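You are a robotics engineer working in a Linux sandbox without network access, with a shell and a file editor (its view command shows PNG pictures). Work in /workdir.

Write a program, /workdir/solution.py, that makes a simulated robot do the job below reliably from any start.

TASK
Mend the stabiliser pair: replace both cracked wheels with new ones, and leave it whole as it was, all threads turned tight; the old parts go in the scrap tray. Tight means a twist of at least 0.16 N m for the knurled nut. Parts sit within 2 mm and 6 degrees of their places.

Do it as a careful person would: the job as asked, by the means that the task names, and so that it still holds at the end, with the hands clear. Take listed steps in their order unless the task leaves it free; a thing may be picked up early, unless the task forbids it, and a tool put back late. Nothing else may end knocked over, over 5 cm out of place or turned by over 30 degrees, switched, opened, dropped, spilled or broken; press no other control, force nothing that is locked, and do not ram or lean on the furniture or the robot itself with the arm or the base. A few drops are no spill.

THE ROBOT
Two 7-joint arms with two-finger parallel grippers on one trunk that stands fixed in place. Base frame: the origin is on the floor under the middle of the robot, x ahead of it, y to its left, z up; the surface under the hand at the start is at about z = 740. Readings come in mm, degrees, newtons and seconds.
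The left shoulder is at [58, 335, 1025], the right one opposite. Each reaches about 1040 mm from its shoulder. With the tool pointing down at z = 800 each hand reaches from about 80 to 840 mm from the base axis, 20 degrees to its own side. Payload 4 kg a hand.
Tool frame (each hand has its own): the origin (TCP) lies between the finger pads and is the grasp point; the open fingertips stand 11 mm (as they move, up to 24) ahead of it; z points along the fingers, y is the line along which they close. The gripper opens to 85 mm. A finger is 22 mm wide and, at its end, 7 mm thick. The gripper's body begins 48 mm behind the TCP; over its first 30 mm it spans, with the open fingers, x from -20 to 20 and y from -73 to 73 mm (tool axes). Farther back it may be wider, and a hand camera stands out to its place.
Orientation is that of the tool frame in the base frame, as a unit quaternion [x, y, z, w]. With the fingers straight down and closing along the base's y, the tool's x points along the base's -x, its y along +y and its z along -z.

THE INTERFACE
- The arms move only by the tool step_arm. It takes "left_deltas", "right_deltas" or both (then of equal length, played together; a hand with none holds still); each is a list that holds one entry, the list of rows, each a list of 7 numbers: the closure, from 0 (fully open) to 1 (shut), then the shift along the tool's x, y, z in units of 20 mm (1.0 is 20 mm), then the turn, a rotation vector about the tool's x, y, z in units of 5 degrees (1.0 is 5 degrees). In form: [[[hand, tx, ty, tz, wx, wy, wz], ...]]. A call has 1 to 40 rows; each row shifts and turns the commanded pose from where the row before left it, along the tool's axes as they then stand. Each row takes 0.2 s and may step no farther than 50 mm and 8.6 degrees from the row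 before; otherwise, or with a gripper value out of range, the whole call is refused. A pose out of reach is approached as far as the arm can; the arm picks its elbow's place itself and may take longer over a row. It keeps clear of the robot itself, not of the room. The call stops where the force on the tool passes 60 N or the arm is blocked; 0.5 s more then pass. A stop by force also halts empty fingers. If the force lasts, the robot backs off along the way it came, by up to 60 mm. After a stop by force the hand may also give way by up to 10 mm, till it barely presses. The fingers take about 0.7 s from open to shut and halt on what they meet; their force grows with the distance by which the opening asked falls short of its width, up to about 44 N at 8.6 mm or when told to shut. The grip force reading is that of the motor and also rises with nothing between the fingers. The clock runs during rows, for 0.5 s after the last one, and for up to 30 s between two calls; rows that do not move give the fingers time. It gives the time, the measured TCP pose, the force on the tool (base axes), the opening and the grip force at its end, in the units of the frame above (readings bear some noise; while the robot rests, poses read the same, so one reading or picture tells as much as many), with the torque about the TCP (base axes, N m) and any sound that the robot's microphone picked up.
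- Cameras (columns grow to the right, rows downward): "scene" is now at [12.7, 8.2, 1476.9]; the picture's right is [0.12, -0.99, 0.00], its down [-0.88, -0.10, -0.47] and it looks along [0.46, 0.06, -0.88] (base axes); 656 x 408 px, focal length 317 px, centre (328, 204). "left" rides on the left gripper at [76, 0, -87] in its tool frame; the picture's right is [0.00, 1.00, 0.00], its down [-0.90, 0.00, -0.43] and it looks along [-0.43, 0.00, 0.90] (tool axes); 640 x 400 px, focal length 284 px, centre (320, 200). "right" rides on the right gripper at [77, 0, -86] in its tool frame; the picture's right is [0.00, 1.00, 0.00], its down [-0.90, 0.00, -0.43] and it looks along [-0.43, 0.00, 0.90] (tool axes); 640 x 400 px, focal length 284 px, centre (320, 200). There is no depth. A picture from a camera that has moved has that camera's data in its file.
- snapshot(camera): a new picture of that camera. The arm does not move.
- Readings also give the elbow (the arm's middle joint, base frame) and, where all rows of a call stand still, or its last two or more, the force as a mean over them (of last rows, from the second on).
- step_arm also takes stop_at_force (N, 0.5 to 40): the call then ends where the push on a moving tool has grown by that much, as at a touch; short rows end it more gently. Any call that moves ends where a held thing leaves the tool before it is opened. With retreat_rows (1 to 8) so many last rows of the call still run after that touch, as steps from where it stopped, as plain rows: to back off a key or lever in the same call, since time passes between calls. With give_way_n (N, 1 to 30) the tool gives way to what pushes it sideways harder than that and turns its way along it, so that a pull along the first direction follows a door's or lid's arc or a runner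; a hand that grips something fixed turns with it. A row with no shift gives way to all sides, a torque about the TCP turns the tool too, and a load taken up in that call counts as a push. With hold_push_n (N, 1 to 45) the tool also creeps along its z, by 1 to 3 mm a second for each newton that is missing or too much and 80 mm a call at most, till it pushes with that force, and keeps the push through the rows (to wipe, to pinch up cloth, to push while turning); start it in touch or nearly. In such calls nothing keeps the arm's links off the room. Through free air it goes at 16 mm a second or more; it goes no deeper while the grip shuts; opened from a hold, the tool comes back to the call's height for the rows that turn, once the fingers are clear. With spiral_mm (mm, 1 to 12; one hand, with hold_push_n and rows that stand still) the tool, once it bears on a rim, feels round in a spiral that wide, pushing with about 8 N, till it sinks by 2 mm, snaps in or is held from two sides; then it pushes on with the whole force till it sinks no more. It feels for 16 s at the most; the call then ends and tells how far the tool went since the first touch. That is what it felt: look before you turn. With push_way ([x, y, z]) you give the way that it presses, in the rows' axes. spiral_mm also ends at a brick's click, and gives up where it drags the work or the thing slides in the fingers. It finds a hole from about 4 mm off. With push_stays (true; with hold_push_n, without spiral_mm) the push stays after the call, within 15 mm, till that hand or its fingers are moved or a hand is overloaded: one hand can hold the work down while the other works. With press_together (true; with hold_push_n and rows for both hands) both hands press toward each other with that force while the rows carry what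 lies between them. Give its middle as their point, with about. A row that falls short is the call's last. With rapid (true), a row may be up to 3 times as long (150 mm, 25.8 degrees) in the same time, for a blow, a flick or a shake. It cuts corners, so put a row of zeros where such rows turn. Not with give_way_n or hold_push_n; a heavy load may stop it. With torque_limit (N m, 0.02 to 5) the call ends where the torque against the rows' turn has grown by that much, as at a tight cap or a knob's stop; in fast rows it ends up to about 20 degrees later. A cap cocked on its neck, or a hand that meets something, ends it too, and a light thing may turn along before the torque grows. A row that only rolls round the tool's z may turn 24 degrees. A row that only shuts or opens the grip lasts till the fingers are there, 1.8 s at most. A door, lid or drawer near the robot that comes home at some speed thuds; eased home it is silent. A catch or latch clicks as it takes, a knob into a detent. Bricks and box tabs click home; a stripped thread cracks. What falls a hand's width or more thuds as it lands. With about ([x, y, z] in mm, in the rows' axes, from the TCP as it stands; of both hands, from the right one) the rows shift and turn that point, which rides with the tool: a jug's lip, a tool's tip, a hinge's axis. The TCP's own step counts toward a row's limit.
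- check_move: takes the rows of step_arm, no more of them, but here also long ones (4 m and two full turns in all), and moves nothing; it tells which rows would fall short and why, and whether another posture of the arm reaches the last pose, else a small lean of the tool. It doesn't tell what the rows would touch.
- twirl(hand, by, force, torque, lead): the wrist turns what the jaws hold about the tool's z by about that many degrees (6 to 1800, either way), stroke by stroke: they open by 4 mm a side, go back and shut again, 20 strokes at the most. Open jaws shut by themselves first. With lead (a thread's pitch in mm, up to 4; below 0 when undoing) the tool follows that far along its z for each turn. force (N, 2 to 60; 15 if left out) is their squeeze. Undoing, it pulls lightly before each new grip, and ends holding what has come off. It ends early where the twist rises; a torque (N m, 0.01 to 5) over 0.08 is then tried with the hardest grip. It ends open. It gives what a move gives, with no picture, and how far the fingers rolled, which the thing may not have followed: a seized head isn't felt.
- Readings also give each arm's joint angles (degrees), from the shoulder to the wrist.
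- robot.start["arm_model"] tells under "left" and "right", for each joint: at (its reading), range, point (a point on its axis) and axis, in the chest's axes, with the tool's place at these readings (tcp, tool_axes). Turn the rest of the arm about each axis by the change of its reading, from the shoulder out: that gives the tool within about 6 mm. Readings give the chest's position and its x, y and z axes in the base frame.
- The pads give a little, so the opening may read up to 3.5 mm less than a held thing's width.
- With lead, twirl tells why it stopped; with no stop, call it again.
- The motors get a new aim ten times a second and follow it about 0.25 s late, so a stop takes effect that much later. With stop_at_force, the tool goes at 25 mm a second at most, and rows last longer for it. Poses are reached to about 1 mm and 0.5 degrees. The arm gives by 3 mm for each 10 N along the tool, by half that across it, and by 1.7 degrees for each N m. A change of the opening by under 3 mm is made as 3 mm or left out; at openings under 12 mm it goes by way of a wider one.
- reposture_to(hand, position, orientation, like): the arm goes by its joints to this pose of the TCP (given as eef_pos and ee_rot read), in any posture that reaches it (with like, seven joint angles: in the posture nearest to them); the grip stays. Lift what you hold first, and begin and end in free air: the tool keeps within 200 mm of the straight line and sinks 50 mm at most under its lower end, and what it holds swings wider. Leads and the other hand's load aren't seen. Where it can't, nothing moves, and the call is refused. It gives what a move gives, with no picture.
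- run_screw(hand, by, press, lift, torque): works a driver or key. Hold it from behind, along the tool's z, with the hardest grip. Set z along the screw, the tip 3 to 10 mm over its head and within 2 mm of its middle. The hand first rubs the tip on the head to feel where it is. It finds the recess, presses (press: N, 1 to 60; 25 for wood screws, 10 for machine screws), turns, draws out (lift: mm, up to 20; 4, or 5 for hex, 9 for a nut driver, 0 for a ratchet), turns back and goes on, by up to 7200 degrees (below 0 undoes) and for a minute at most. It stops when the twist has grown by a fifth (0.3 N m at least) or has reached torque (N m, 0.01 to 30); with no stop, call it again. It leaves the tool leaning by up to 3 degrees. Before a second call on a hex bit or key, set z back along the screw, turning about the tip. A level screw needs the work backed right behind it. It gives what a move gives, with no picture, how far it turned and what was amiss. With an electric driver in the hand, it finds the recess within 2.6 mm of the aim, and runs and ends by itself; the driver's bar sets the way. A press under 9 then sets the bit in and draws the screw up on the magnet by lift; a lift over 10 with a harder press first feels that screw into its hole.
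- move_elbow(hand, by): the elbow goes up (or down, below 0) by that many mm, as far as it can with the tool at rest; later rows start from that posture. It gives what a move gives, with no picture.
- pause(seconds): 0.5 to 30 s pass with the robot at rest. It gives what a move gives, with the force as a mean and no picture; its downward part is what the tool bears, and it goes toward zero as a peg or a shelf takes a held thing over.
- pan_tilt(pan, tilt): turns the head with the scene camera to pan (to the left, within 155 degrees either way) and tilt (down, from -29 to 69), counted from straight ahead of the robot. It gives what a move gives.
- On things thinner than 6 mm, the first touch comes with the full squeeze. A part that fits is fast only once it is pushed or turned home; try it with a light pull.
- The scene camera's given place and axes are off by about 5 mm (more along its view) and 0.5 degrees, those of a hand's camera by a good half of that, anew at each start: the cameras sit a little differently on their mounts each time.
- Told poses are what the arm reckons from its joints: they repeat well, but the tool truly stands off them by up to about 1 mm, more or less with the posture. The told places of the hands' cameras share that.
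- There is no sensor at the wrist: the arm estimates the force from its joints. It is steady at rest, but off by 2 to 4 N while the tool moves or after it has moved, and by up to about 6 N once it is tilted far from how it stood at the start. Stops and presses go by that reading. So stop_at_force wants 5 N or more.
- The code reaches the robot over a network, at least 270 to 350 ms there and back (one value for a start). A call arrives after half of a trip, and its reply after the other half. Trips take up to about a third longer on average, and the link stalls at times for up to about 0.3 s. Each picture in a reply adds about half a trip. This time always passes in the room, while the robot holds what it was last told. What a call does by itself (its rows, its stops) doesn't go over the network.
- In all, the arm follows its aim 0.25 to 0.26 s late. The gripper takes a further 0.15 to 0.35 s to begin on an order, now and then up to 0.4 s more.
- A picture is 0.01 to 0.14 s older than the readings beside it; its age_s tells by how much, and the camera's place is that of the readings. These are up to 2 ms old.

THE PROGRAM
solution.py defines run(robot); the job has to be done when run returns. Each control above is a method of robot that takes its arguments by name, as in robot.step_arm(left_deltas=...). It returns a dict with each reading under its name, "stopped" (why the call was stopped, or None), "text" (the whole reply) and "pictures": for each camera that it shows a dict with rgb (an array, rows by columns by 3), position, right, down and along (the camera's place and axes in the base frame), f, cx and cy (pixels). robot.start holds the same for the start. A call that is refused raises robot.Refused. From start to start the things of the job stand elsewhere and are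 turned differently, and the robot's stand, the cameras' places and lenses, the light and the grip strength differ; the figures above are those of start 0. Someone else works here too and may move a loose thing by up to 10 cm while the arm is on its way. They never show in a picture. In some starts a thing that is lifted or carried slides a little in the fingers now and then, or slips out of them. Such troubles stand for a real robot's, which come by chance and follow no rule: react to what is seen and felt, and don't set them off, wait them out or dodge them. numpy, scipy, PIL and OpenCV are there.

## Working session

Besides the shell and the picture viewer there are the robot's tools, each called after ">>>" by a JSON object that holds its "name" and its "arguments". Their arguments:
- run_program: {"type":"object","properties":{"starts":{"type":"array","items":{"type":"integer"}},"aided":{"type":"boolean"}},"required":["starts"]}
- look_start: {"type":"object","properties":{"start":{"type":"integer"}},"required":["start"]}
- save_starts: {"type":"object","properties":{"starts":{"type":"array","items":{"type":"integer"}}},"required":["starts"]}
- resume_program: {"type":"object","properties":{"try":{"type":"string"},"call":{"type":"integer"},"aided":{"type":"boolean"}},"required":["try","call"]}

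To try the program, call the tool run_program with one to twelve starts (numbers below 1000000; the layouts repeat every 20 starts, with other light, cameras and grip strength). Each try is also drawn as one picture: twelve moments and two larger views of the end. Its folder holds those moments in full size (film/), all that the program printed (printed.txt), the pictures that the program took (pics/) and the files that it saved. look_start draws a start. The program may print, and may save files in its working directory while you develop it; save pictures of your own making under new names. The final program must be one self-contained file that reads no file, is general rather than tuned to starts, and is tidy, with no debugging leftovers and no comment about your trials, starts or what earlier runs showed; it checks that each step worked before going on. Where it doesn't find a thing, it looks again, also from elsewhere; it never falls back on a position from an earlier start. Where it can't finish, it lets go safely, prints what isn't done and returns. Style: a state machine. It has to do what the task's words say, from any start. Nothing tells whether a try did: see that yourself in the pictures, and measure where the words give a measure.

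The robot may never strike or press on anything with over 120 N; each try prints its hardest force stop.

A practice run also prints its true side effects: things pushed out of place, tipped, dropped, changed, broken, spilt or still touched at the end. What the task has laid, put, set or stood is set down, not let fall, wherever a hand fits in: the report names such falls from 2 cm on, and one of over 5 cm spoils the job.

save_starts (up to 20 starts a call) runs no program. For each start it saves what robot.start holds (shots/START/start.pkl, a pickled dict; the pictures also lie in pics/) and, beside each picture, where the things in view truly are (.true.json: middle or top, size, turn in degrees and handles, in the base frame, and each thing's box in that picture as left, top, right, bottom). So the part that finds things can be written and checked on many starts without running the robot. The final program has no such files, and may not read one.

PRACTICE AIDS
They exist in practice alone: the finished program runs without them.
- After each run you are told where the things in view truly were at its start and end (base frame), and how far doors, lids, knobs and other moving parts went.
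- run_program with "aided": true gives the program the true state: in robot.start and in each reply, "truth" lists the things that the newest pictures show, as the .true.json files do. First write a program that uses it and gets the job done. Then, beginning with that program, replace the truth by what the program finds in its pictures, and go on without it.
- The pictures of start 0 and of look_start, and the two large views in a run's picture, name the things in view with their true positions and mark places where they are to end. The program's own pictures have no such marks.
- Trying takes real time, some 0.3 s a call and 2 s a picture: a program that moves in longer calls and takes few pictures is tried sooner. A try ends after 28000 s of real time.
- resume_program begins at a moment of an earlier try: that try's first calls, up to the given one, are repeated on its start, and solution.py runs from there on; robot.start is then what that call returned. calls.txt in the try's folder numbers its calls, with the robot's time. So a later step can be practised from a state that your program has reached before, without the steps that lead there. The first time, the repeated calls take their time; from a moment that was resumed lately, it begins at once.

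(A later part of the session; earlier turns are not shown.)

```bash
cd /workdir; for d in runs/020_start*; do echo "== ${d:14}: $(grep PRINT $d/log.txt | grep -v 'Not done' | cut -c7-90 | tr '\n' '|')"; done; n=$(grep -n "PRINT" runs/020_start51/log.txt | head -1 | cut -d: -f1); sed -n $((n-14)),\$p runs/020_start51/log.txt | grep -v "snapshot\|w-120\|Not done" | cut -c1-190 | head -80
```

```text
== 43: Grip: the fingers missed the axle collar.|
== 50: Grip: the fingers missed the new wheel.|
== 51: Lift: the new wheel of the right axle is held askew and is put down first.|Park: the new wheel of the right axle finds no footing on the table.|Park: there is no room on the table.|
== 52: 
== 53: 
== 54: 
== 55: 
== 56: Grip: the end cap of the right axle is no longer there.|
== 57: Grip: the knurled nut of the right axle is no longer there.|
== 58: 
== 59: Grip: the fingers missed the axle collar.|
== 69: 
 310 t762 l n3 c0.00 d[0.0, 0.0, 0.0] w-0  p [484.5, 219.3, 891.3] F [-0.5, -0.1, 1.0] T 0.0 o 85.1 q [37, 29, 32, 103, -19, 53, -128]  
 311 t764 l n5 c0.00 d[-130.3, 144.5, 0.0] w0  p [679.7, 218.3, 891.6] F [-1.2, 0.8, 0.0] T -0.02 o 85.1 q [22, 53, 30, 56, -24, 77, -129]  
 312 t766 l n3 c0.00 d[0.0, 0.0, 0.0] w0  p [679.7, 218.5, 891.3] F [-0.8, -0.4, 2.1] T 0.21 o 85.1 q [12, 41, 18, 83, -41, 48, -106]  
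 313 t768 l n2 c0.00 d[18.6, 0.0, 41.8] w0  p [680.2, 218.3, 846.5] F [-1.5, -0.3, 0.9] T 0.26 o 85.1 q [11, 44, 15, 86, -44, 42, -102]  
 314 t770 l n1 c0.39 d[0.0, 0.0, 0.0] w0  p [680.1, 218.3, 846.3] F [-1.5, -0.4, 0.8] T 0.26 o 52.4 q [11, 44, 15, 86, -44, 42, -102]  
    SEEN grip new wheel True q 1.0 shift [0.7, -0.9] at [688.1, 208.9, 758.4] tilt 0
 316 t772 l n1 c0.39 d[5.1, -0.1, 14.2] w0  p [680.6, 218.3, 830.5] F [-1.2, -0.2, 1.9] T 0.34 o 52.4 q [10, 46, 14, 86, -45, 41, -100]  
 317 t775 l n15 c0.39 d[18.3, 0.0, 41.1] w0 {'stop_at_force': 7.0} p [680.7, 218.0, 786.7] F [-0.3, 0.3, 3.7] T 0.11 o 52.4 q [9, 50, 12, 87, -48, 36, -96]  
 318 t776 l n1 c0.39 d[1.0, -0.4, 0.1] w-0  p [679.7, 217.9, 786.0] F [0.6, -0.6, 3.7] T 0.03 o 52.4 q [9, 50, 12, 88, -48, 35, -96]  
 319 t777 l n1 c0.39 d[0.5, 0.1, -0.1] w-0  p [679.8, 218.8, 785.8] F [0.2, -0.1, 2.3] T 0.06 o 52.4 q [9, 50, 12, 88, -48, 35, -96]  
 320 t779 l n1 c1.00 d[0.0, 0.0, 0.0] w0  p [679.9, 218.7, 786.0] F [0.1, -0.3, 2.3] T 0.06 o 35.3 q [9, 50, 12, 88, -48, 35, -96]  
== LIFT fit the new wheel of the right axle t 779.3
 321 t780 l n2 c1.00 d[-6.1, 0.0, -13.7] w0  p [679.2, 218.4, 801.5] F [0.3, 1.2, -2.6] T -0.14 o 35.3 q [9, 48, 13, 87, -47, 37, -98]  
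PRINT Lift: the new wheel of the right axle is held askew and is put down first.
== RECOVER fit the new wheel of the right axle t 780.5
== PARK fit the new wheel of the right axle t 780.5
 322 t782 l n3 c1.00 d[-46.3, 0.0, -103.9] w0  p [679.7, 218.9, 915.4] F [0.5, -0.6, -0.7] T 0.08 o 35.3 q [13, 39, 19, 82, -40, 51, -109]  
 323 t784 l n3 c1.00 d[0.0, 0.0, 0.0] w-0  p [680.0, 219.4, 915.4] F [-0.8, 1.4, -1.3] T 0.02 o 35.3 q [22, 52, 30, 54, -23, 80, -130]  
 324 t786 l n5 c1.00 d[130.8, -145.0, 0.0] w0  p [483.5, 218.1, 914.1] F [0.6, 0.7, -1.3] T 0.09 o 35.3 q [37, 27, 33, 101, -17, 56, -130]  
 325 t787 l n3 c1.00 d[0.0, 0.0, 0.0] w0  p [483.7, 218.2, 914.4] F [-0.4, -0.2, -0.3] T 0.13 o 35.3 q [14, 17, 14, 120, -42, 33, -100]  
 326 t789 l n3 c1.00 d[0.0, 0.0, 0.0] w-0  p [484.4, 218.1, 914.5] F [-2.1, -1.2, -0.8] T 0.19 o 35.3 q [36, 27, 31, 100, -16, 57, -131]  
 327 t796 l n30 c1.00 d[-134.2, 142.6, -0.6] w240  p [268.8, -203.2, 913.8] F [-0.2, 0.8, -0.5] T -0.1 o 35.3 q [54, 45, -30, 69, 22, 71, 24]  
 329 t797 l n1 c1.00 d[0.0, 0.0, 0.6] w0  p [269.0, -202.9, 913.2] F [-0.5, 0.8, -0.9] T -0.13 o 35.3 q [54, 45, -30, 69, 22, 71, 24]  
 330 t799 l n3 c1.00 d[0.0, 0.0, 0.0] w0  p [269.2, -203.2, 913.0] F [-1.8, -0.6, -1.3] T -0.07 o 35.3 q [70, 61, -18, 37, 27, 105, 27]  
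 331 t800 l n3 c1.00 d[34.6, 0.0, 78.0] w0  p [269.4, -203.0, 828.4] F [-0.9, -0.2, 0.1] T -0.09 o 35.3 q [70, 65, -18, 44, 27, 94, 24]  
 332 t802 l n17 c1.00 d[20.3, 0.0, 45.7] w0 {'stop_at_force': 7.0} p [269.2, -203.0, 819.3] F [-0.8, 0.0, 1.7] T 0.06 o 35.3 q [70, 66, -18, 45, 27, 94, 24] the force on the tool changed by 
 333 t804 l n3 c1.00 d[-38.6, 0.0, -87.0] w0  p [269.1, -202.8, 914.7] F [-0.9, -0.7, -0.9] T -0.16 o 35.3 q [70, 61, -17, 37, 26, 105, 28]  
 334 t805 l n3 c1.00 d[0.0, 0.0, 0.0] w-0  p [268.4, -202.8, 914.2] F [-0.4, 0.9, -0.8] T 0.05 o 35.3 q [55, 45, -28, 69, 21, 71, 25]  
 335 t809 l n15 c1.00 d[-525.3, -197.4, -0.6] w-41  p [460.0, 338.1, 914.5] F [-0.6, -1.3, 0.0] T -0.08 o 35.3 q [-13, 22, -16, 106, 8, 53, 61]  
 337 t810 l n1 c1.00 d[0.0, 0.0, 0.6] w0  p [459.9, 338.4, 914.9] F [-1.0, -0.8, -0.7] T -0.14 o 35.3 q [-13, 22, -16, 106, 8, 53, 61]  
 338 t813 l n3 c1.00 d[0.0, 0.0, 0.0] w0  p [460.1, 338.1, 914.1] F [-2.2, -0.2, -0.8] T -0.23 o 35.3 q [7, 31, -9, 97, 25, 70, 39]  
 339 t814 l n3 c1.00 d[34.6, 0.0, 78.0] w0  p [459.6, 338.8, 828.4] F [-1.5, -0.5, 0.2] T -0.22 o 35.3 q [8, 39, -8, 102, 28, 58, 33]  
 340 t816 l n17 c1.00 d[20.3, 0.0, 45.7] w0 {'stop_at_force': 7.0} p [459.4, 338.5, 819.2] F [-0.8, 0.1, 1.3] T 0.1 o 35.3 q [9, 40, -7, 102, 28, 57, 32] the force on the tool changed by 
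 341 t818 l n3 c1.00 d[-38.7, 0.0, -87.1] w0  p [459.5, 338.5, 914.6] F [-0.9, -0.4, -1.8] T -0.11 o 35.3 q [7, 31, -9, 97, 25, 70, 39]  
 342 t819 l n3 c1.00 d[0.0, 0.0, 0.0] w-0  p [459.2, 338.4, 914.9] F [-0.7, -0.4, -1.3] T 0.12 o 35.3 q [-13, 22, -16, 106, 8, 52, 61]  
 343 t821 l n3 c1.00 d[-80.4, 24.7, -0.6] w-11  p [401.2, 399.7, 914.9] F [0.3, 0.1, 0.2] T 0.04 o 35.3 q [-22, 16, -13, 115, 5, 49, 63]  
 344 t822 l n1 c1.00 d[0.0, 0.0, 0.6] w0  p [401.4, 399.5, 914.4] F [0.2, 0.1, -0.1] T 0.01 o 35.3 q [-22, 16, -13, 115, 5, 49, 63]  
 345 t823 l n3 c1.00 d[0.0, 0.0, 0.0] w0  p [401.4, 399.3, 914.3] F [-0.8, -0.8, -2.0] T -0.09 o 35.3 q [0, 25, -7, 107, 23, 66, 38]  
 346 t825 l n3 c1.00 d[34.6, 0.0, 78.0] w0  p [400.9, 399.5, 829.3] F [-0.4, 0.1, -0.6] T -0.12 o 35.3 q [1, 34, -5, 112, 27, 53, 31]  
 347 t827 l n17 c1.00 d[20.3, 0.0, 45.7] w0 {'stop_at_force': 7.0} p [401.4, 399.7, 819.3] F [-0.2, -0.3, 2.2] T -0.08 o 35.3 q [1, 36, -5, 112, 27, 51, 30] the force on the tool changed by 
PRINT Park: the new wheel of the right axle finds no footing on the table.
== RECOVER fit the new wheel of the right axle t 826.9
== PARK fit the new wheel of the right axle t 826.9
PRINT Park: there is no room on the table.
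== FINISH fit the new wheel of the right axle t 826.9
 348 t829 l n3 c1.00 d[-38.6, 0.0, -87.0] w0  p [401.6, 400.1, 914.5] F [-2.4, -0.1, -1.3] T -0.17 o 35.3 q [0, 25, -7, 106, 23, 66, 38]  
 349 t830 l n3 c1.00 d[0.0, 0.0, 0.0] w-0  p [401.6, 398.7, 913.9] F [-0.3, 0.1, -0.1] T 0.05 o 35.3 q [-21, 16, -12, 116, 4, 49, 64]  
 350 t834 l n12 c1.00 d[435.7, 50.2, -0.6] w62  p [387.9, -61.0, 916.2] F [-0.8, 0.7, -1.6] T -0.07 o 35.3 q [31, 38, -32, 84, 22, 64, 51]  
 351 t836 l n3 c1.00 d[0.0, 0.0, 0.0] w0  p [389.6, -60.9, 916.3] F [-1.9, -0.6, -0.9] T -0.01 o 35.3 q [50, 45, -22, 72, 34, 84, 41]  
 352 t844 l n40 c1.00 d[48.3, 0.0, 108.8] w0 {'stop_at_force': 7.0} p [389.0, -60.8, 811.0] F [-1.4, -0.9, 2.6] T 0.04 o 35.3 q [51, 53, -20, 78, 37, 72, 35] the force on the tool changed by
 353 t846 l n1 c0.39 d[0.0, 0.0, 0.0] w0  p [389.0, -60.8, 811.0] F [-1.5, -0.9, 2.6] T 0.04 o 52.9 q [51, 53, -20, 78, 37, 72, 35]  
 354 t848 l n3 c0.39 d[-32.7, 0.0, -73.6] w0  p [388.1, -61.1, 891.4] F [-0.4, -1.5, 0.7] T 0.13 o 52.9 q [50, 46, -22, 74, 34, 81, 39]  
 355 t849 l n3 c0.39 d[0.0, 0.0, 0.0] w-0  p [388.7, -61.1, 890.5] F [0.1, 0.5, 1.8] T -0.01 o 52.9 q [32, 40, -32, 86, 23, 61, 50]  
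 356 t854 l n14 c0.39 d[-458.0, -150.5, -118.5] w-89  p [440.7, 469.1, 1011.0] F [-1.1, 0.8, 0.8] T 0.06 o 52.9 q [-24, 15, -5, 95, 2, 69, 49]  
```

View /workdir/runs/020_start51/film.png

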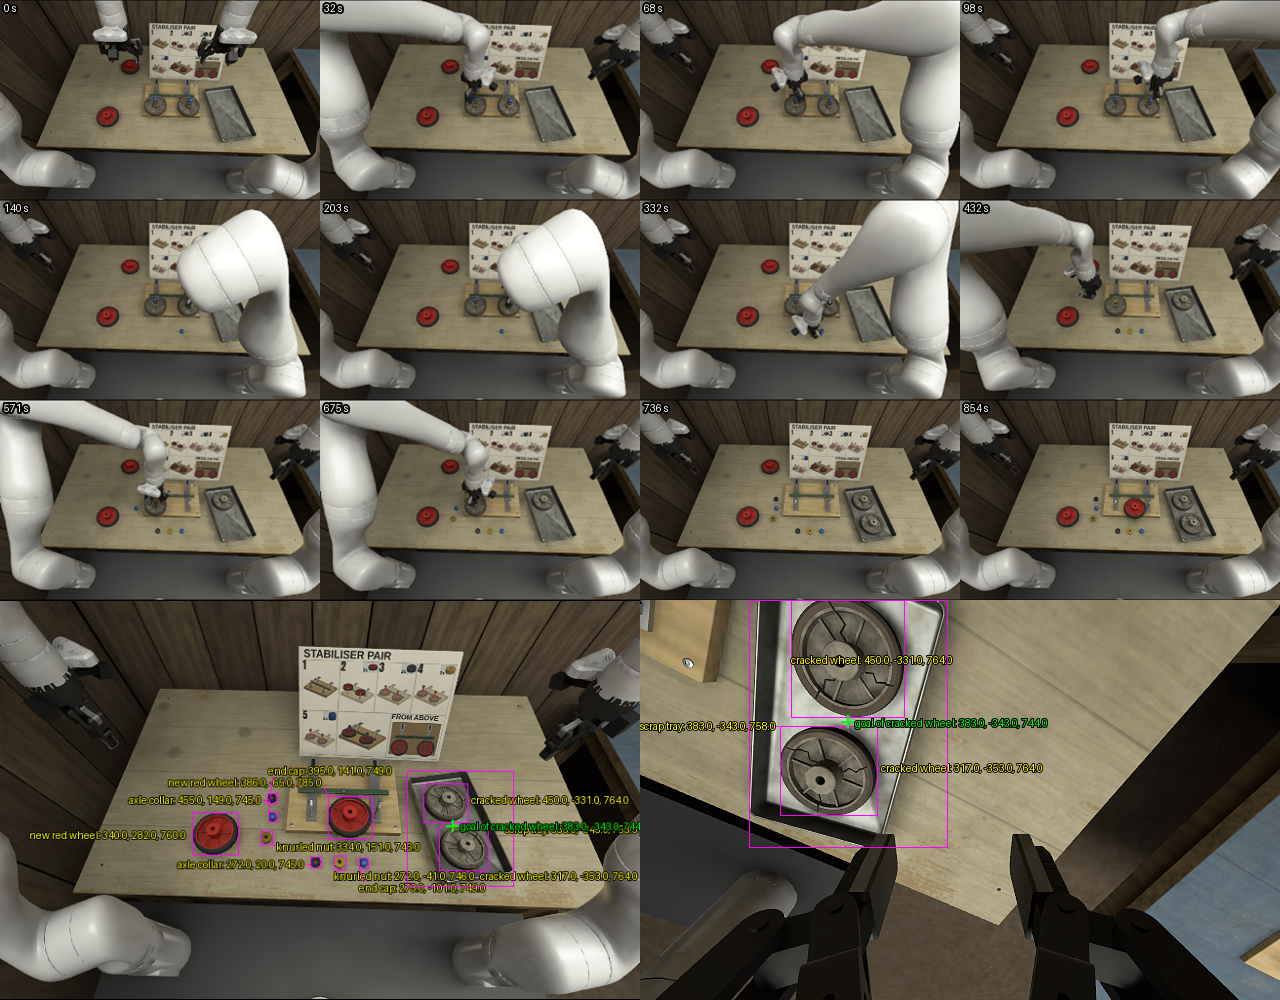

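```bash
cd /workdir; wc -l src/*.py; cat src/a_parts.py; cat src/c_hands.py
```

```text
  173 src/a_parts.py
  277 src/b_vision.py
  260 src/c_hands.py
  195 src/d_bench.py
  576 src/e_job.py
   94 src/z_dev.py
   27 src/z_drop.py
 1602 total
"""Mend the stabiliser pair: swap both cracked wheels for new ones.

Each axle is stripped (cap, nut, collar, wheel) and the pair is built up again in the
leaflet's order. Things are found with the cameras, and each step is checked by sight
or by touch. Lengths are in mm, angles in degrees, forces in N and twists in N m.
"""
from contextlib import suppress
from dataclasses import dataclass, field
from enum import Enum, auto
from functools import cached_property, partial
from itertools import chain, islice, product

import cv2
import numpy as np
from scipy.optimize import least_squares
from scipy.spatial.transform import Rotation

UP = np.array([0.0, 0.0, 1.0])


# ---------------------------------------------------------------- geometry

def turn_about(axis, degrees):
    return Rotation.from_euler(axis, degrees, degrees=True).as_matrix()


def from_rotvec(degrees):
    return Rotation.from_rotvec(degrees, degrees=True).as_matrix()


def to_rotvec(matrix):
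    return Rotation.from_matrix(matrix).as_rotvec(degrees=True)


def at_height(place, z):
    return np.array([place[0], place[1], z], float)


def gap(a, b):
    """Level distance between two places."""
    return float(np.hypot(a[0] - b[0], a[1] - b[1]))


def outside_box(points, middle, half):
    """How far points lie beside a level oblong; below 0 inside it."""
    return (np.abs(points[..., :2] - middle) - half).max(-1)


def heading(vector):
    return float(np.degrees(np.arctan2(vector[1], vector[0])))


def rings(*profile):
    """Points on a turned shape, given as (radius, height) pairs."""
    a = np.radians(np.arange(0, 360, 6))
    return np.vstack([np.column_stack([r * np.cos(a), r * np.sin(a), np.full(a.size, float(z))])
                      for r, z in profile])


def lattice(xs, ys, zs):
    return np.array([[x, y, z] for x in xs for y in ys for z in zs], float)


@dataclass
class Pose:
    """Where a thing is: the middle of its underside, and its axes."""
    origin: np.ndarray
    axes: np.ndarray

    @classmethod
    def upright(cls, origin, yaw=0.0):
        return cls(np.array(origin, float), turn_about("z", yaw))

    @classmethod
    def along(cls, origin, axis):
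        """A pose whose z is a given direction and whose y is level."""
        tilt = np.degrees(np.arccos(np.clip(axis[2], -1, 1)))
        return cls(np.array(origin, float), turn_about("z", heading(axis)) @ turn_about("y", tilt))

    @property
    def axis(self):
        return self.axes[:, 2]

    @property
    def tilt(self):
        return float(np.degrees(np.arccos(np.clip(self.axis[2], -1, 1))))

    def place(self, points):
        return np.asarray(points, float) @ self.axes.T + self.origin

    def local(self, points):
        return (np.asarray(points, float) - self.origin) @ self.axes

    def times(self, inner):
        return Pose(self.place(inner.origin), self.axes @ inner.axes)

    def inverted(self, height):
        """The pose of a thing of some height that fills the same room the other way up."""
        return Pose(self.place(UP * height), self.axes * [-1, 1, -1])


# ---------------------------------------------------------------- the product

@dataclass(frozen=True, eq=False)
class Contour:
    """A convex shape whose outline shows as an edge."""
    tint: str         # a colour measure that is higher inside it
    points: np.ndarray
    face: int = 0     # 1 if it shows only from above, -1 if only from below


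@dataclass(frozen=True, eq=False)
class Kind:
    name: str
    bulk: tuple       # (radius, height) of the cylinders that it fills; the last one is gripped
    seat: float       # underside above the table when it is fitted
    grip: float       # TCP above the underside in a straight grip
    colour: str       # the tint in which it stands out
    tilts: tuple      # at about which it may come to rest
    contours: tuple

    @property
    def radius(self):
        return self.bulk[0][0]

    @property
    def width(self):
        return 2 * self.bulk[-1][0]

    @property
    def height(self):
        return self.bulk[-1][1]

    @property
    def middle(self):
        """The middle of its main contour."""
        return UP * self.contours[0].points[:, 2].mean()

    @property
    def hull(self):
        return rings(*[(radius, z) for radius, top in self.bulk for z in (0, top)])


def on_both_faces(tint, radius, height):
    return Contour(tint, rings((radius, height)), 1), Contour(tint, rings((radius, 0)), -1)


WHEEL_BULK = ((57.5, 23), (18, 40))
CAP_SHAPE = rings((10.8, 0), (10.8, 12.7), (10, 15.1), (8.3, 16.8), (5.4, 18.2), (1, 19))
CAP = Kind("end cap", ((11, 19),), 99, 26, "blue", (0, 90, 180, 45, 135), (
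    Contour("navy", CAP_SHAPE), Contour("dark", rings((5, 0)), -1)))
NUT = Kind("knurled nut", ((15, 12),), 86, 25.4, "brass", (0, 90, 30, 60), (
    Contour("gold", rings((14.5, 0), (14.5, 12))), *on_both_faces("dark", 4.7, 12)))
COLLAR = Kind("axle collar", ((13, 10),), 76, 25.2, "slate", (0, 90, 30, 60), (
    Contour("slate", rings((12.8, 0), (12.8, 10))), *on_both_faces("any", 5.6, 10)))
NEW_WHEEL = Kind("new wheel", WHEEL_BULK, 36, 47, "red", (0, 20), (
    Contour("rim", rings((48.1, 22.4))), Contour("dark", rings((4.7, 40)), 1)))
OLD_WHEEL = Kind("cracked wheel", WHEEL_BULK, 36, 47, "any", (0, 20), (
    Contour("any", rings((56.7, 6), (56.7, 20))), Contour("any", rings((44.4, 22.1))),
    Contour("dark", rings((4.7, 40)), 1)))

TABLE_GUESS = 740.0
AXLE_SPACING = 170.0
AXLE_TOP = 110.0           # above the table, as are the next two
STACK_TOP = CAP.seat + CAP.height
THREAD_START = 95.0        # underside of a nut that rests on the thread
PITCH = 1.5
TRAY_HALF = np.array([150.0, 85.0])
TRAY_RIM, TRAY_FLOOR = 36.0, 4.0
TRAY_CONTOURS = (Contour("grey", lattice((-149, 149), (-84, 84), (TRAY_RIM,))),)
# Board, cross bar, brackets and leaflet: middle, half size and top, from midway between the axles.
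FRAME_BOXES = (((59, 0), (106, 151), 21), ((68, 0), (10, 135), 36), ((120, -85), (45, 16), 75),
               ((120, 85), (45, 16), 75), ((340, 0), (100, 330), 270))


# ---------------------------------------------------------------- the hands

DOWN = np.diag([-1.0, 1.0, -1.0])
WIDE = 85.0
PAD_END = 19.0             # ahead of the TCP, where the pads take a part
MOST_LEAN = 60.0           # with the camera up; half as much with the camera down
SLIGHT_LEAN = 13.0
EASY_POSTURE = [-20, 15, 0, 95, 0, 70, 50]
STILL = [0.0] * 6
# Ways to grip: the bend between the fingers and the part's axis, a shift along that axis, and a cost,
# which is high where a part that is held so cannot be put down any more upright than it lay.
GRIPS = ((0, 0, 0), (12, 2.5, 0), (-12, 2.5, 0), (24, 4.5, 40), (-24, 4.5, 40), (45, 0, 0), (70, 0, 0),
         (90, 0, 0), (135, 0, 0), (150, -5, 0), (180, -1, 400), (-90, 0, 400))


class Mishap(Exception):
    """A step went wrong, and another attempt may mend it."""


class Failure(Exception):
    """The job cannot be finished."""


def tool_pose(aim):
    """An aim is the TCP's x, y and z, a yaw, and a lean about the two yawed level axes."""
    return Pose(np.array(aim[:3], float), turn_about("z", aim[3]) @ from_rotvec([*aim[4:], 0]) @ DOWN)


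def lean_for(direction):
    """The lean at which a direction that is given in the tool's axes points up."""
    direction = DOWN @ direction
    hinge = np.cross(direction, UP)
    size = max(np.linalg.norm(hinge), 1e-9)
    return hinge[:2] / size * np.degrees(np.arctan2(size, direction[2]))


def raised(aim, by):
    return aim + [0, 0, by, 0, 0, 0]


def righted(aim):
    """An aim with no more lean than suits a long move."""
    return aim * [1, 1, 1, 1, 0, 0] if np.linalg.norm(aim[4:]) > SLIGHT_LEAN else aim


def hand_hull(opening):
    """Points on the fingers, the gripper's body, its camera and the wrist, in the tool frame."""
    tip, inner = finger_tips(opening), opening / 2
    half = np.vstack([lattice((-11, 0, 11), (inner, inner + 7), (tip,)),
                      lattice((-13, 0, 13), (inner + 17,), (tip - 20,)),
                      lattice((-20, 0, 20), (inner + 20, inner + 34), (-30,)),
                      lattice((-20, 0, 20), (0, 25, 50, 73), (-48,)),
                      lattice((75, 100), (0, 15, 30), (-70,))])
    wrist = rings(*[(45, z) for z in range(-310, -60, 40)])[::5]
    return np.vstack([half, half * [1, -1, 1], wrist])


class Hand:
    """One arm: what it was last told, what it last read, and what it holds."""

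    def __init__(self, robot, side):
        self.robot, self.side = robot, side
        self.sign = 1 if side == "left" else -1
        self.shoulder = np.array([60.0, 330.0 * self.sign, 1025.0])
        self.reading = robot.start
        self.fix, self.wood = np.zeros(6), None       # its camera's mount, and the table's colour in it
        self.asked = WIDE
        self.load = self.grasp = None
        self.aim = self.measured()
        self.home = self.aim_at(np.array([440.0, 470.0 * self.sign, 1010.0]), 130)

    def read(self, name):
        return np.array(self.reading[f"{self.side}_{name}"], float)

    @property
    def tool(self):
        return Pose(self.read("eef_pos"), Rotation.from_quat(self.read("ee_rot")).as_matrix())

    @property
    def opening(self):
        return float(self.read("grip_width"))

    @property
    def carried(self):
        """The pose of the load."""
        return self.tool.times(self.grasp)

    @property
    def bend(self):
        """The angle between the fingers and the load's axis, counted toward the camera."""
        return float(np.degrees(np.arctan2(self.grasp.axis[0], -self.grasp.axis[2])))

    def yaw_at(self, place, twist=110):
        """The yaw at a place for a twist of the wrist, which may go from 20 to 340."""
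        return heading(place[:2] - self.shoulder[:2]) + self.sign * twist

    def aim_at(self, place, twist=110):
        return np.array([*place, self.yaw_at(place, twist), 0, 0], float)

    def aim_of(self, tool, twist=180):
        """The aim for a pose of the tool, with the wrist within half a turn of a twist."""
        lean = lean_for(tool.axes[2])
        yaw = heading((tool.axes @ DOWN @ from_rotvec([*lean, 0]).T)[:, 0])
        yaw += 360 * round((self.yaw_at(tool.origin, twist) - yaw) / 360)
        return np.array([*tool.origin, yaw, *lean])

    def measured(self):
        return self.aim_of(self.tool, 177 - self.read("joint angles")[6])

    def aims_to_grip(self, part):
        """Aims from above at which the pads close across a part, each with a cost."""
        for (bend, rise, cost), offset in product(GRIPS, (0,) if part.mounted else (0, 6, -6)):
            contact = part.pose.place(UP * (part.kind.grip - PAD_END + rise))
            for spin in range(0, 360, 10):
                axes = part.pose.axes @ turn_about("z", spin) @ turn_about("y", bend) @ DOWN
                if axes[2, 2] < -0.84:
                    aim = self.aim_of(Pose(contact - axes @ [offset, 0, PAD_END], axes))
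                    if abs(aim[3] - self.yaw_at(aim, 180)) < 150:
                        yield aim, cost + 8 * abs(offset)

    def aim_for_load(self, place, twist=110):
        """The aim that rests the load on a place: so that it ends upright, or else on a side or face."""
        bend = self.bend
        tilt = 0 if -28 < bend < 95 else 90 * np.ceil((bend - MOST_LEAN - 5) / 90)
        aim = np.array([0, 0, 0, self.yaw_at(place, twist), 0, min(bend - tilt, MOST_LEAN)])
        load, kind = tool_pose(aim).times(self.grasp), self.load.kind
        aim[:3] = place - at_height(load.place(kind.middle), load.place(kind.hull)[:, 2].min())
        return aim

    def overreach(self, aim):
        """By how much an aim asks too much of the elbow or the wrist, or brings them too near the trunk."""
        tool = tool_pose(aim)
        wrist = tool.place([0, 0, -310])
        way = wrist - self.shoulder
        span = np.linalg.norm(way)
        droop = np.degrees(np.arccos(np.clip((span ** 2 + 314 ** 2 - 420 ** 2) / (2 * span * 314), -1, 1)))
        forearm = from_rotvec(turn_about("z", heading(way))[:, 1] * droop) @ way / span
        kink = np.degrees(np.arccos(np.clip(forearm @ tool.axis, -1, 1)))
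        return max(256 - span, span - 718, kink - 108, 15 - kink, 200 - wrist[0], 0)

    def reaches(self, place):
        return self.overreach(self.aim_at(place)) < 10

    def within_reach(self, place):
        """The place nearest to a given one from which the hand can look down with ease."""
        away = at_height(place - self.shoulder, 0)
        span = np.linalg.norm(away)
        return place + away * (np.clip(span, 230, 660) / span - 1)

    @property
    def contorted(self):
        return abs(self.read("joint angles")[2]) > 70

    def go_home(self):
        """From high up, go home by the joints, so that the elbow ends in its best place."""
        home = tool_pose(self.home)
        with suppress(self.robot.Refused):
            self.reading = self.robot.reposture_to(
                hand=self.side, position=home.origin.tolist(),
                orientation=Rotation.from_matrix(home.axes).as_quat().tolist(), like=EASY_POSTURE)
            self.aim = self.measured()

    def look(self):
        blockers = [self.tool.place(piece) for piece in hand_blockers(self.opening)]
        if self.load:
            blockers.append(self.carried.place(self.load.kind.hull))
        return View(self.robot.snapshot(camera=self.side)["pictures"][self.side], self.fix, blockers)

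    def play(self, rows, end, **options):
        """Run rows that lead to the aim `end`. True if a stop that was asked for cut them short."""
        start, closure = self.aim, 1 - self.asked / WIDE
        rows = [[float(value) for value in (closure, *row)] for row in rows]
        self.reading = self.robot.step_arm(**{f"{self.side}_deltas": [rows]}, **options)
        stop = self.reading["stopped"] or ""
        self.aim = end
        if "row's line" in stop:
            way = end[:3] - start[:3]
            self.aim = start + (end - start) * ((self.tool.origin - start[:3]) @ way) / (way @ way + 1e-9)
        elif stop or "hold_push_n" in options or "out of reach" in self.reading["text"]:
            self.aim = self.measured()
        if self.load and ("left the tool" in stop or self.opening < self.load.kind.width - 6):
            self.load.pose, self.load.sure = self.carried, False
            name, self.load = self.load.kind.name, None
            raise Mishap(f"the {name} slipped out of the fingers")
        if not options and (np.abs(self.aim - end).max() > 8 or stop and "left the tool" not in stop):
            raise Mishap(f"the {self.side} arm did not get where it was sent")
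        return bool(stop)

    def move(self, aim, step=40.0, **options):
        """Go straight to an aim, at most `step` mm a row."""
        change = aim - self.aim
        turn = abs(change[3]) + np.linalg.norm(change[4:])
        count = int(np.ceil(max(np.linalg.norm(change[:3]) / step, turn / 8.2) - 1e-3))
        aims = np.linspace(self.aim, aim, count + 1)
        for first in range(0, count, 40):
            leg = aims[first:first + 41]
            poses = [tool_pose(each) for each in leg]
            rows = [[*a.local(b.origin) / 20, *to_rotvec(a.axes.T @ b.axes) / 5]
                    for a, b in zip(poses, poses[1:])]
            if self.play(rows, leg[-1], **options):
                return True
        return False

    def rise(self, by, step=40.0, **options):
        return self.move(raised(self.aim, by), step, **options)

    def feel_down(self, depth, force=7.0):
        """Sink gently. True if something was met on the way."""
        return self.rise(-depth, 3.0, stop_at_force=force)

    def roll(self, degrees, rise=0.0, **options):
        return self.move(self.aim + [0, 0, rise, degrees, 0, 0], **options)

    def settle(self):
        """Take out what the tool truly stands off its aim, without pushing it onto what it bears on."""
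        goal = self.aim
        for _ in range(3):
            miss = self.measured() - goal
            if self.read("wrist_force")[2] > 4:
                miss[2] = min(miss[2], 0)
            if np.linalg.norm(miss[:3]) < 0.8 and np.abs(miss[3:]).max() < 0.4:
                return
            self.aim = goal + miss * (0.6 if np.linalg.norm(miss[:3]) < 2 else 1)
            self.move(goal)

    def travel(self, aim, height):
        """Go to an aim by way of a height at which nothing is in the way."""
        if gap(self.aim, aim) > 4 or np.abs(self.aim - aim)[3:].max() > 4:
            if self.aim[2] < height - 1:
                self.rise(height - self.aim[2])
            above = raised(aim, max(height - aim[2], 0))
            for each in (righted(self.aim), righted(above), above):
                self.move(each)
        self.move(aim)

    def open(self, opening):
        self.load = None
        if opening != self.asked:
            self.asked = opening
            self.play([STILL], self.aim)

    def shut(self):
        self.open(0.0)

    def take(self, part):
        """Shut the fingers on a part, which they centre between them."""
        self.shut()
        if abs(self.opening - part.kind.width) > 3:
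            part.sure = False
            raise Mishap(f"the fingers missed the {part.kind.name}")
        tool = self.tool
        middle = tool.local(part.pose.place(UP * part.kind.height / 2)) * [1, 0, 1]
        axis = tool.axes.T @ part.pose.axis * [1, 0, 1]
        axis /= np.linalg.norm(axis)
        across = np.array([0.0, 1.0, 0.0])
        self.load = part
        self.grasp = Pose(middle - axis * part.kind.height / 2,
                          np.column_stack([np.cross(across, axis), across, axis]))
```

```bash
cd /workdir; cat src/d_bench.py
```

```text
# ---------------------------------------------------------------- what is where

@dataclass(eq=False)
class Axle:
    name: str
    place: np.ndarray
    reckoned: dict            # its place as each arm reckons it
    cap_touch: dict           # the height of each TCP when shut fingers touch its fitted cap


@dataclass(eq=False)
class Part:
    kind: Kind
    axle: Axle
    pose: Pose
    mounted: bool             # on its axle, fast or not
    sure: bool                # False while it may be elsewhere than at its pose

    def __str__(self):
        return f"{self.kind.name} of the {self.axle.name} axle"


class Bench:
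    """The table and the things on it, as they were last seen."""

    def __init__(self, right, left):
        self.table = TABLE_GUESS
        self.axles = [Axle(name, place, {}, {}) for name, place in (("right", right), ("left", left))]
        self.parts = [Part(kind, axle, self.seat(axle, kind), True, True)
                      for axle in self.axles for kind in (CAP, NUT, COLLAR, OLD_WHEEL)]
        self.parts += [Part(NEW_WHEEL, axle, None, False, False) for axle in self.axles]
        self.tray = None
        self.unfit = []       # places that turned out not to be bare table

    @property
    def frame(self):
        right, left = (axle.place for axle in self.axles)
        return Pose.upright(at_height((right + left) / 2, self.table), heading(left - right) - 90)

    @property
    def bare_points(self):
        """Points of which most lie on the bare table."""
        return self.frame.place(lattice(range(-170, -70, 10), range(-450, 451, 10), (0,)))

    def part(self, kind, axle):
        return next(part for part in self.parts if part.kind is kind and part.axle is axle)

    def others(self, part):
        return [other for other in self.parts if other is not part and other.pose]

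    def seat(self, axle, kind, side=None):
        return Pose.upright(at_height(axle.reckoned.get(side, axle.place), self.table + kind.seat))

    def perch(self, part, side):
        """Where a part rests on its axle before it is screwed down or pushed home."""
        pose = self.seat(part.axle, part.kind, side)
        height = self.table + {NUT: THREAD_START, CAP: CAP.seat + 1}.get(part.kind, part.kind.seat)
        pose.origin[2] = min(height, part.pose.origin[2]) if part.mounted else height
        return pose

    def slot(self, wheel):
        """The place in the tray for an old wheel."""
        return self.tray.place([67 if wheel.axle is self.axles[0] else -67, 0, TRAY_FLOOR])

    def solids(self, points, without):
        """For each thing: how far the points lie beside it, and the height of its top."""
        for part in self.others(without):
            away = np.linalg.norm(points[:, :2] - part.pose.origin[:2], axis=1)
            for radius, top in part.kind.bulk:
                yield away - radius, part.pose.origin[2] + top
        for axle in self.axles:
            yield np.linalg.norm(points[:, :2] - axle.place[:2], axis=1) - 5, self.table + AXLE_TOP
        for place in self.unfit:
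            yield np.linalg.norm(points[:, :2] - place[:2], axis=1) - 10, self.table
        local = self.frame.local(points)
        for middle, half, top in FRAME_BOXES:
            yield outside_box(local, middle, half), self.table + top
        beside = outside_box(self.tray.local(points), 0, TRAY_HALF - 2)
        yield beside, self.table + TRAY_FLOOR
        yield np.abs(beside) - 2, self.table + TRAY_RIM

    def crowding(self, points, without):
        """A measure of how near some points come to the things."""
        gaps = [np.maximum(beside, points[:, 2] - top).min() for beside, top in self.solids(points, without)]
        gaps = np.append(gaps, points[:, 2].min() - self.table)
        return np.sum(np.maximum(10 - gaps, 0) ** 2 + 80 * np.maximum(-gaps, 0))

    def explains(self, middle, sought):
        """Whether what is seen at a place is another part of about that size."""
        return any(abs(part.kind.radius - sought.kind.radius) < 10
                   and np.linalg.norm(part.pose.place(part.kind.middle) - middle) < 0.9 * part.kind.radius + 4
                   for part in self.others(sought))

    def in_tray(self, part):
        room = TRAY_HALF - part.kind.radius + 8
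        return outside_box(self.tray.local(part.pose.origin), 0, room) < 0 and part.pose.tilt < 6

    def free_spots(self, part):
        """Places on the table that are clear of the known things, the nearest to the part's axle first."""
        places = self.frame.place(lattice((-135, -122, -60, 0, 60), range(-480, 481, 10), (0,)))
        clear = np.min([beside for beside, _ in self.solids(places, part)], 0) > room_for(part.kind) + 10
        return sorted(places[clear], key=lambda place: gap(place, part.axle.place))

    def ground(self, part, place, radius):
        """The height of the highest other thing within a radius of a place."""
        return max([self.table] + [top for beside, top in self.solids(place[None], part) if beside < radius])

    def could_be(self, part, middle):
        """Whether a part's middle may be at a place: not up in the air, in a wheel or in another part."""
        ceiling = self.ground(part, middle, part.kind.radius) + part.kind.radius + 5
        wheels = [other.pose.origin for other in self.others(part) if other.kind.bulk is WHEEL_BULK]
        buried = any(middle[2] < each[2] + 19 and gap(middle, each) < OLD_WHEEL.radius + 4 for each in wheels)
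        return middle[2] < ceiling and not buried and not self.explains(middle, part)

    def sightings(self, part, views, around):
        """The poses in which some views may show a part near a place, the likeliest first."""
        kind, found = part.kind, []
        centre, possible = at_height(around, self.table) + kind.middle, partial(self.could_be, part)
        for place in islice(spots(views, kind, centre, 150, range(0, 104, 8), possible), 8):
            pose, quality = resting_pose(views, kind, place)
            if 0.5 < quality < 0.85:
                again = resting_pose(views, kind, pose.place(kind.middle))
                pose, quality = max((pose, quality), again, key=lambda each: each[1])
            sunk = pose.place(kind.hull)[:, 2].min() < self.table - 6
            if quality > least_quality(kind) and not sunk and possible(pose.place(kind.middle)):
                found.append((quality, pose))
                if quality > 0.85:
                    break
        for _, pose in sorted(found, key=lambda each: -each[0]):
            yield self.levelled(part, pose, views)

    def levelled(self, part, pose, views):
        """A pose made exact where the part rests squarely on a face or on its side."""
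        kind, tilt = part.kind, 90 * round(pose.tilt / 90)
        most_tilt, most_drop = (4, 6) if kind.bulk is WHEEL_BULK else (12, 2.5)
        if abs(pose.tilt - tilt) > most_tilt:
            return pose
        middle = pose.place(kind.middle)
        axes = turn_about("z", heading(pose.axis)) @ turn_about("y", tilt)
        pose = Pose(middle - axes @ kind.middle, axes)
        drop = pose.place(kind.hull)[:, 2].min() - self.ground(part, middle, 0)
        if abs(drop) < most_drop:
            pose.origin[2] -= drop
        return fit(views, kind.contours, pose, (3, 0, 0, 10), (3, 2))[0]


def room_for(kind):
    """The radius that a part and the fingers round it take up."""
    return max(kind.radius + 4, kind.width / 2 + 18)


def least_quality(kind):
    return {OLD_WHEEL: 0.45, NEW_WHEEL: 0.5, CAP: 0.76}.get(kind, 0.62)


def seen_at(views, kind, pose, slack=1.0):
    """A part's pose if some views show it about where it should be, else None."""
    contours, least = kind.contours[:2 if kind is OLD_WHEEL else 1], 0.55 if kind is CAP else 0.35
    seen, quality = fit(views, contours, pose, (slack, 0, 0, 0), (2 + slack, 2, 2))
    return seen if quality > least and gap(seen.origin, pose.origin) < 2.5 + 1.5 * slack else None


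def find_axles(view):
    """The places of the two axles, right one first, from their blue caps. None if not in view."""
    caps = list(islice(spots([view], CAP, np.array([480, 0, TABLE_GUESS + CAP.seat]) + CAP.middle, 330), 30))
    pairs = [(a, b) for a in caps for b in caps
             if b[1] - a[1] > 0.8 * AXLE_SPACING and abs(gap(a, b) - AXLE_SPACING) < 12]
    for pair in pairs:
        wheels = [Pose.upright(at_height(cap, TABLE_GUESS + OLD_WHEEL.seat)) for cap in pair]
        if all(fit([view], OLD_WHEEL.contours[:2], wheel, (2, 0, 0, 0), (2, 2))[1] > 0.3 for wheel in wheels):
            return pair
    return None


def fit_mount(sightings, caps, slack, mount_slack):
    """Fit a camera's mount, and the places of the caps, to the pixels at which they were seen.

    A sighting is a view, the number of a cap and a pixel. `slack` is how far a cap may be off, level
    and in height. Returns the mount's correction, the places, and the worst miss in pixels.
    """
    scale = np.concatenate([np.repeat(mount_slack, 3), np.tile(np.array(slack)[[0, 0, 1]], len(caps))])

    def unpack(x):
        return (x * scale)[:6], caps + (x * scale)[6:].reshape(-1, 3)

    def misses(x):
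        fix, places = unpack(x)
        for view, _, _ in sightings:
            view.correct(fix)
        return np.concatenate([view.project(places[k]) - pixel for view, k, pixel in sightings])

    x = least_squares(lambda x: np.append(misses(x) / 0.3, x), np.zeros(scale.size), loss="soft_l1").x
    return (*unpack(x), np.abs(misses(x)).max())
```

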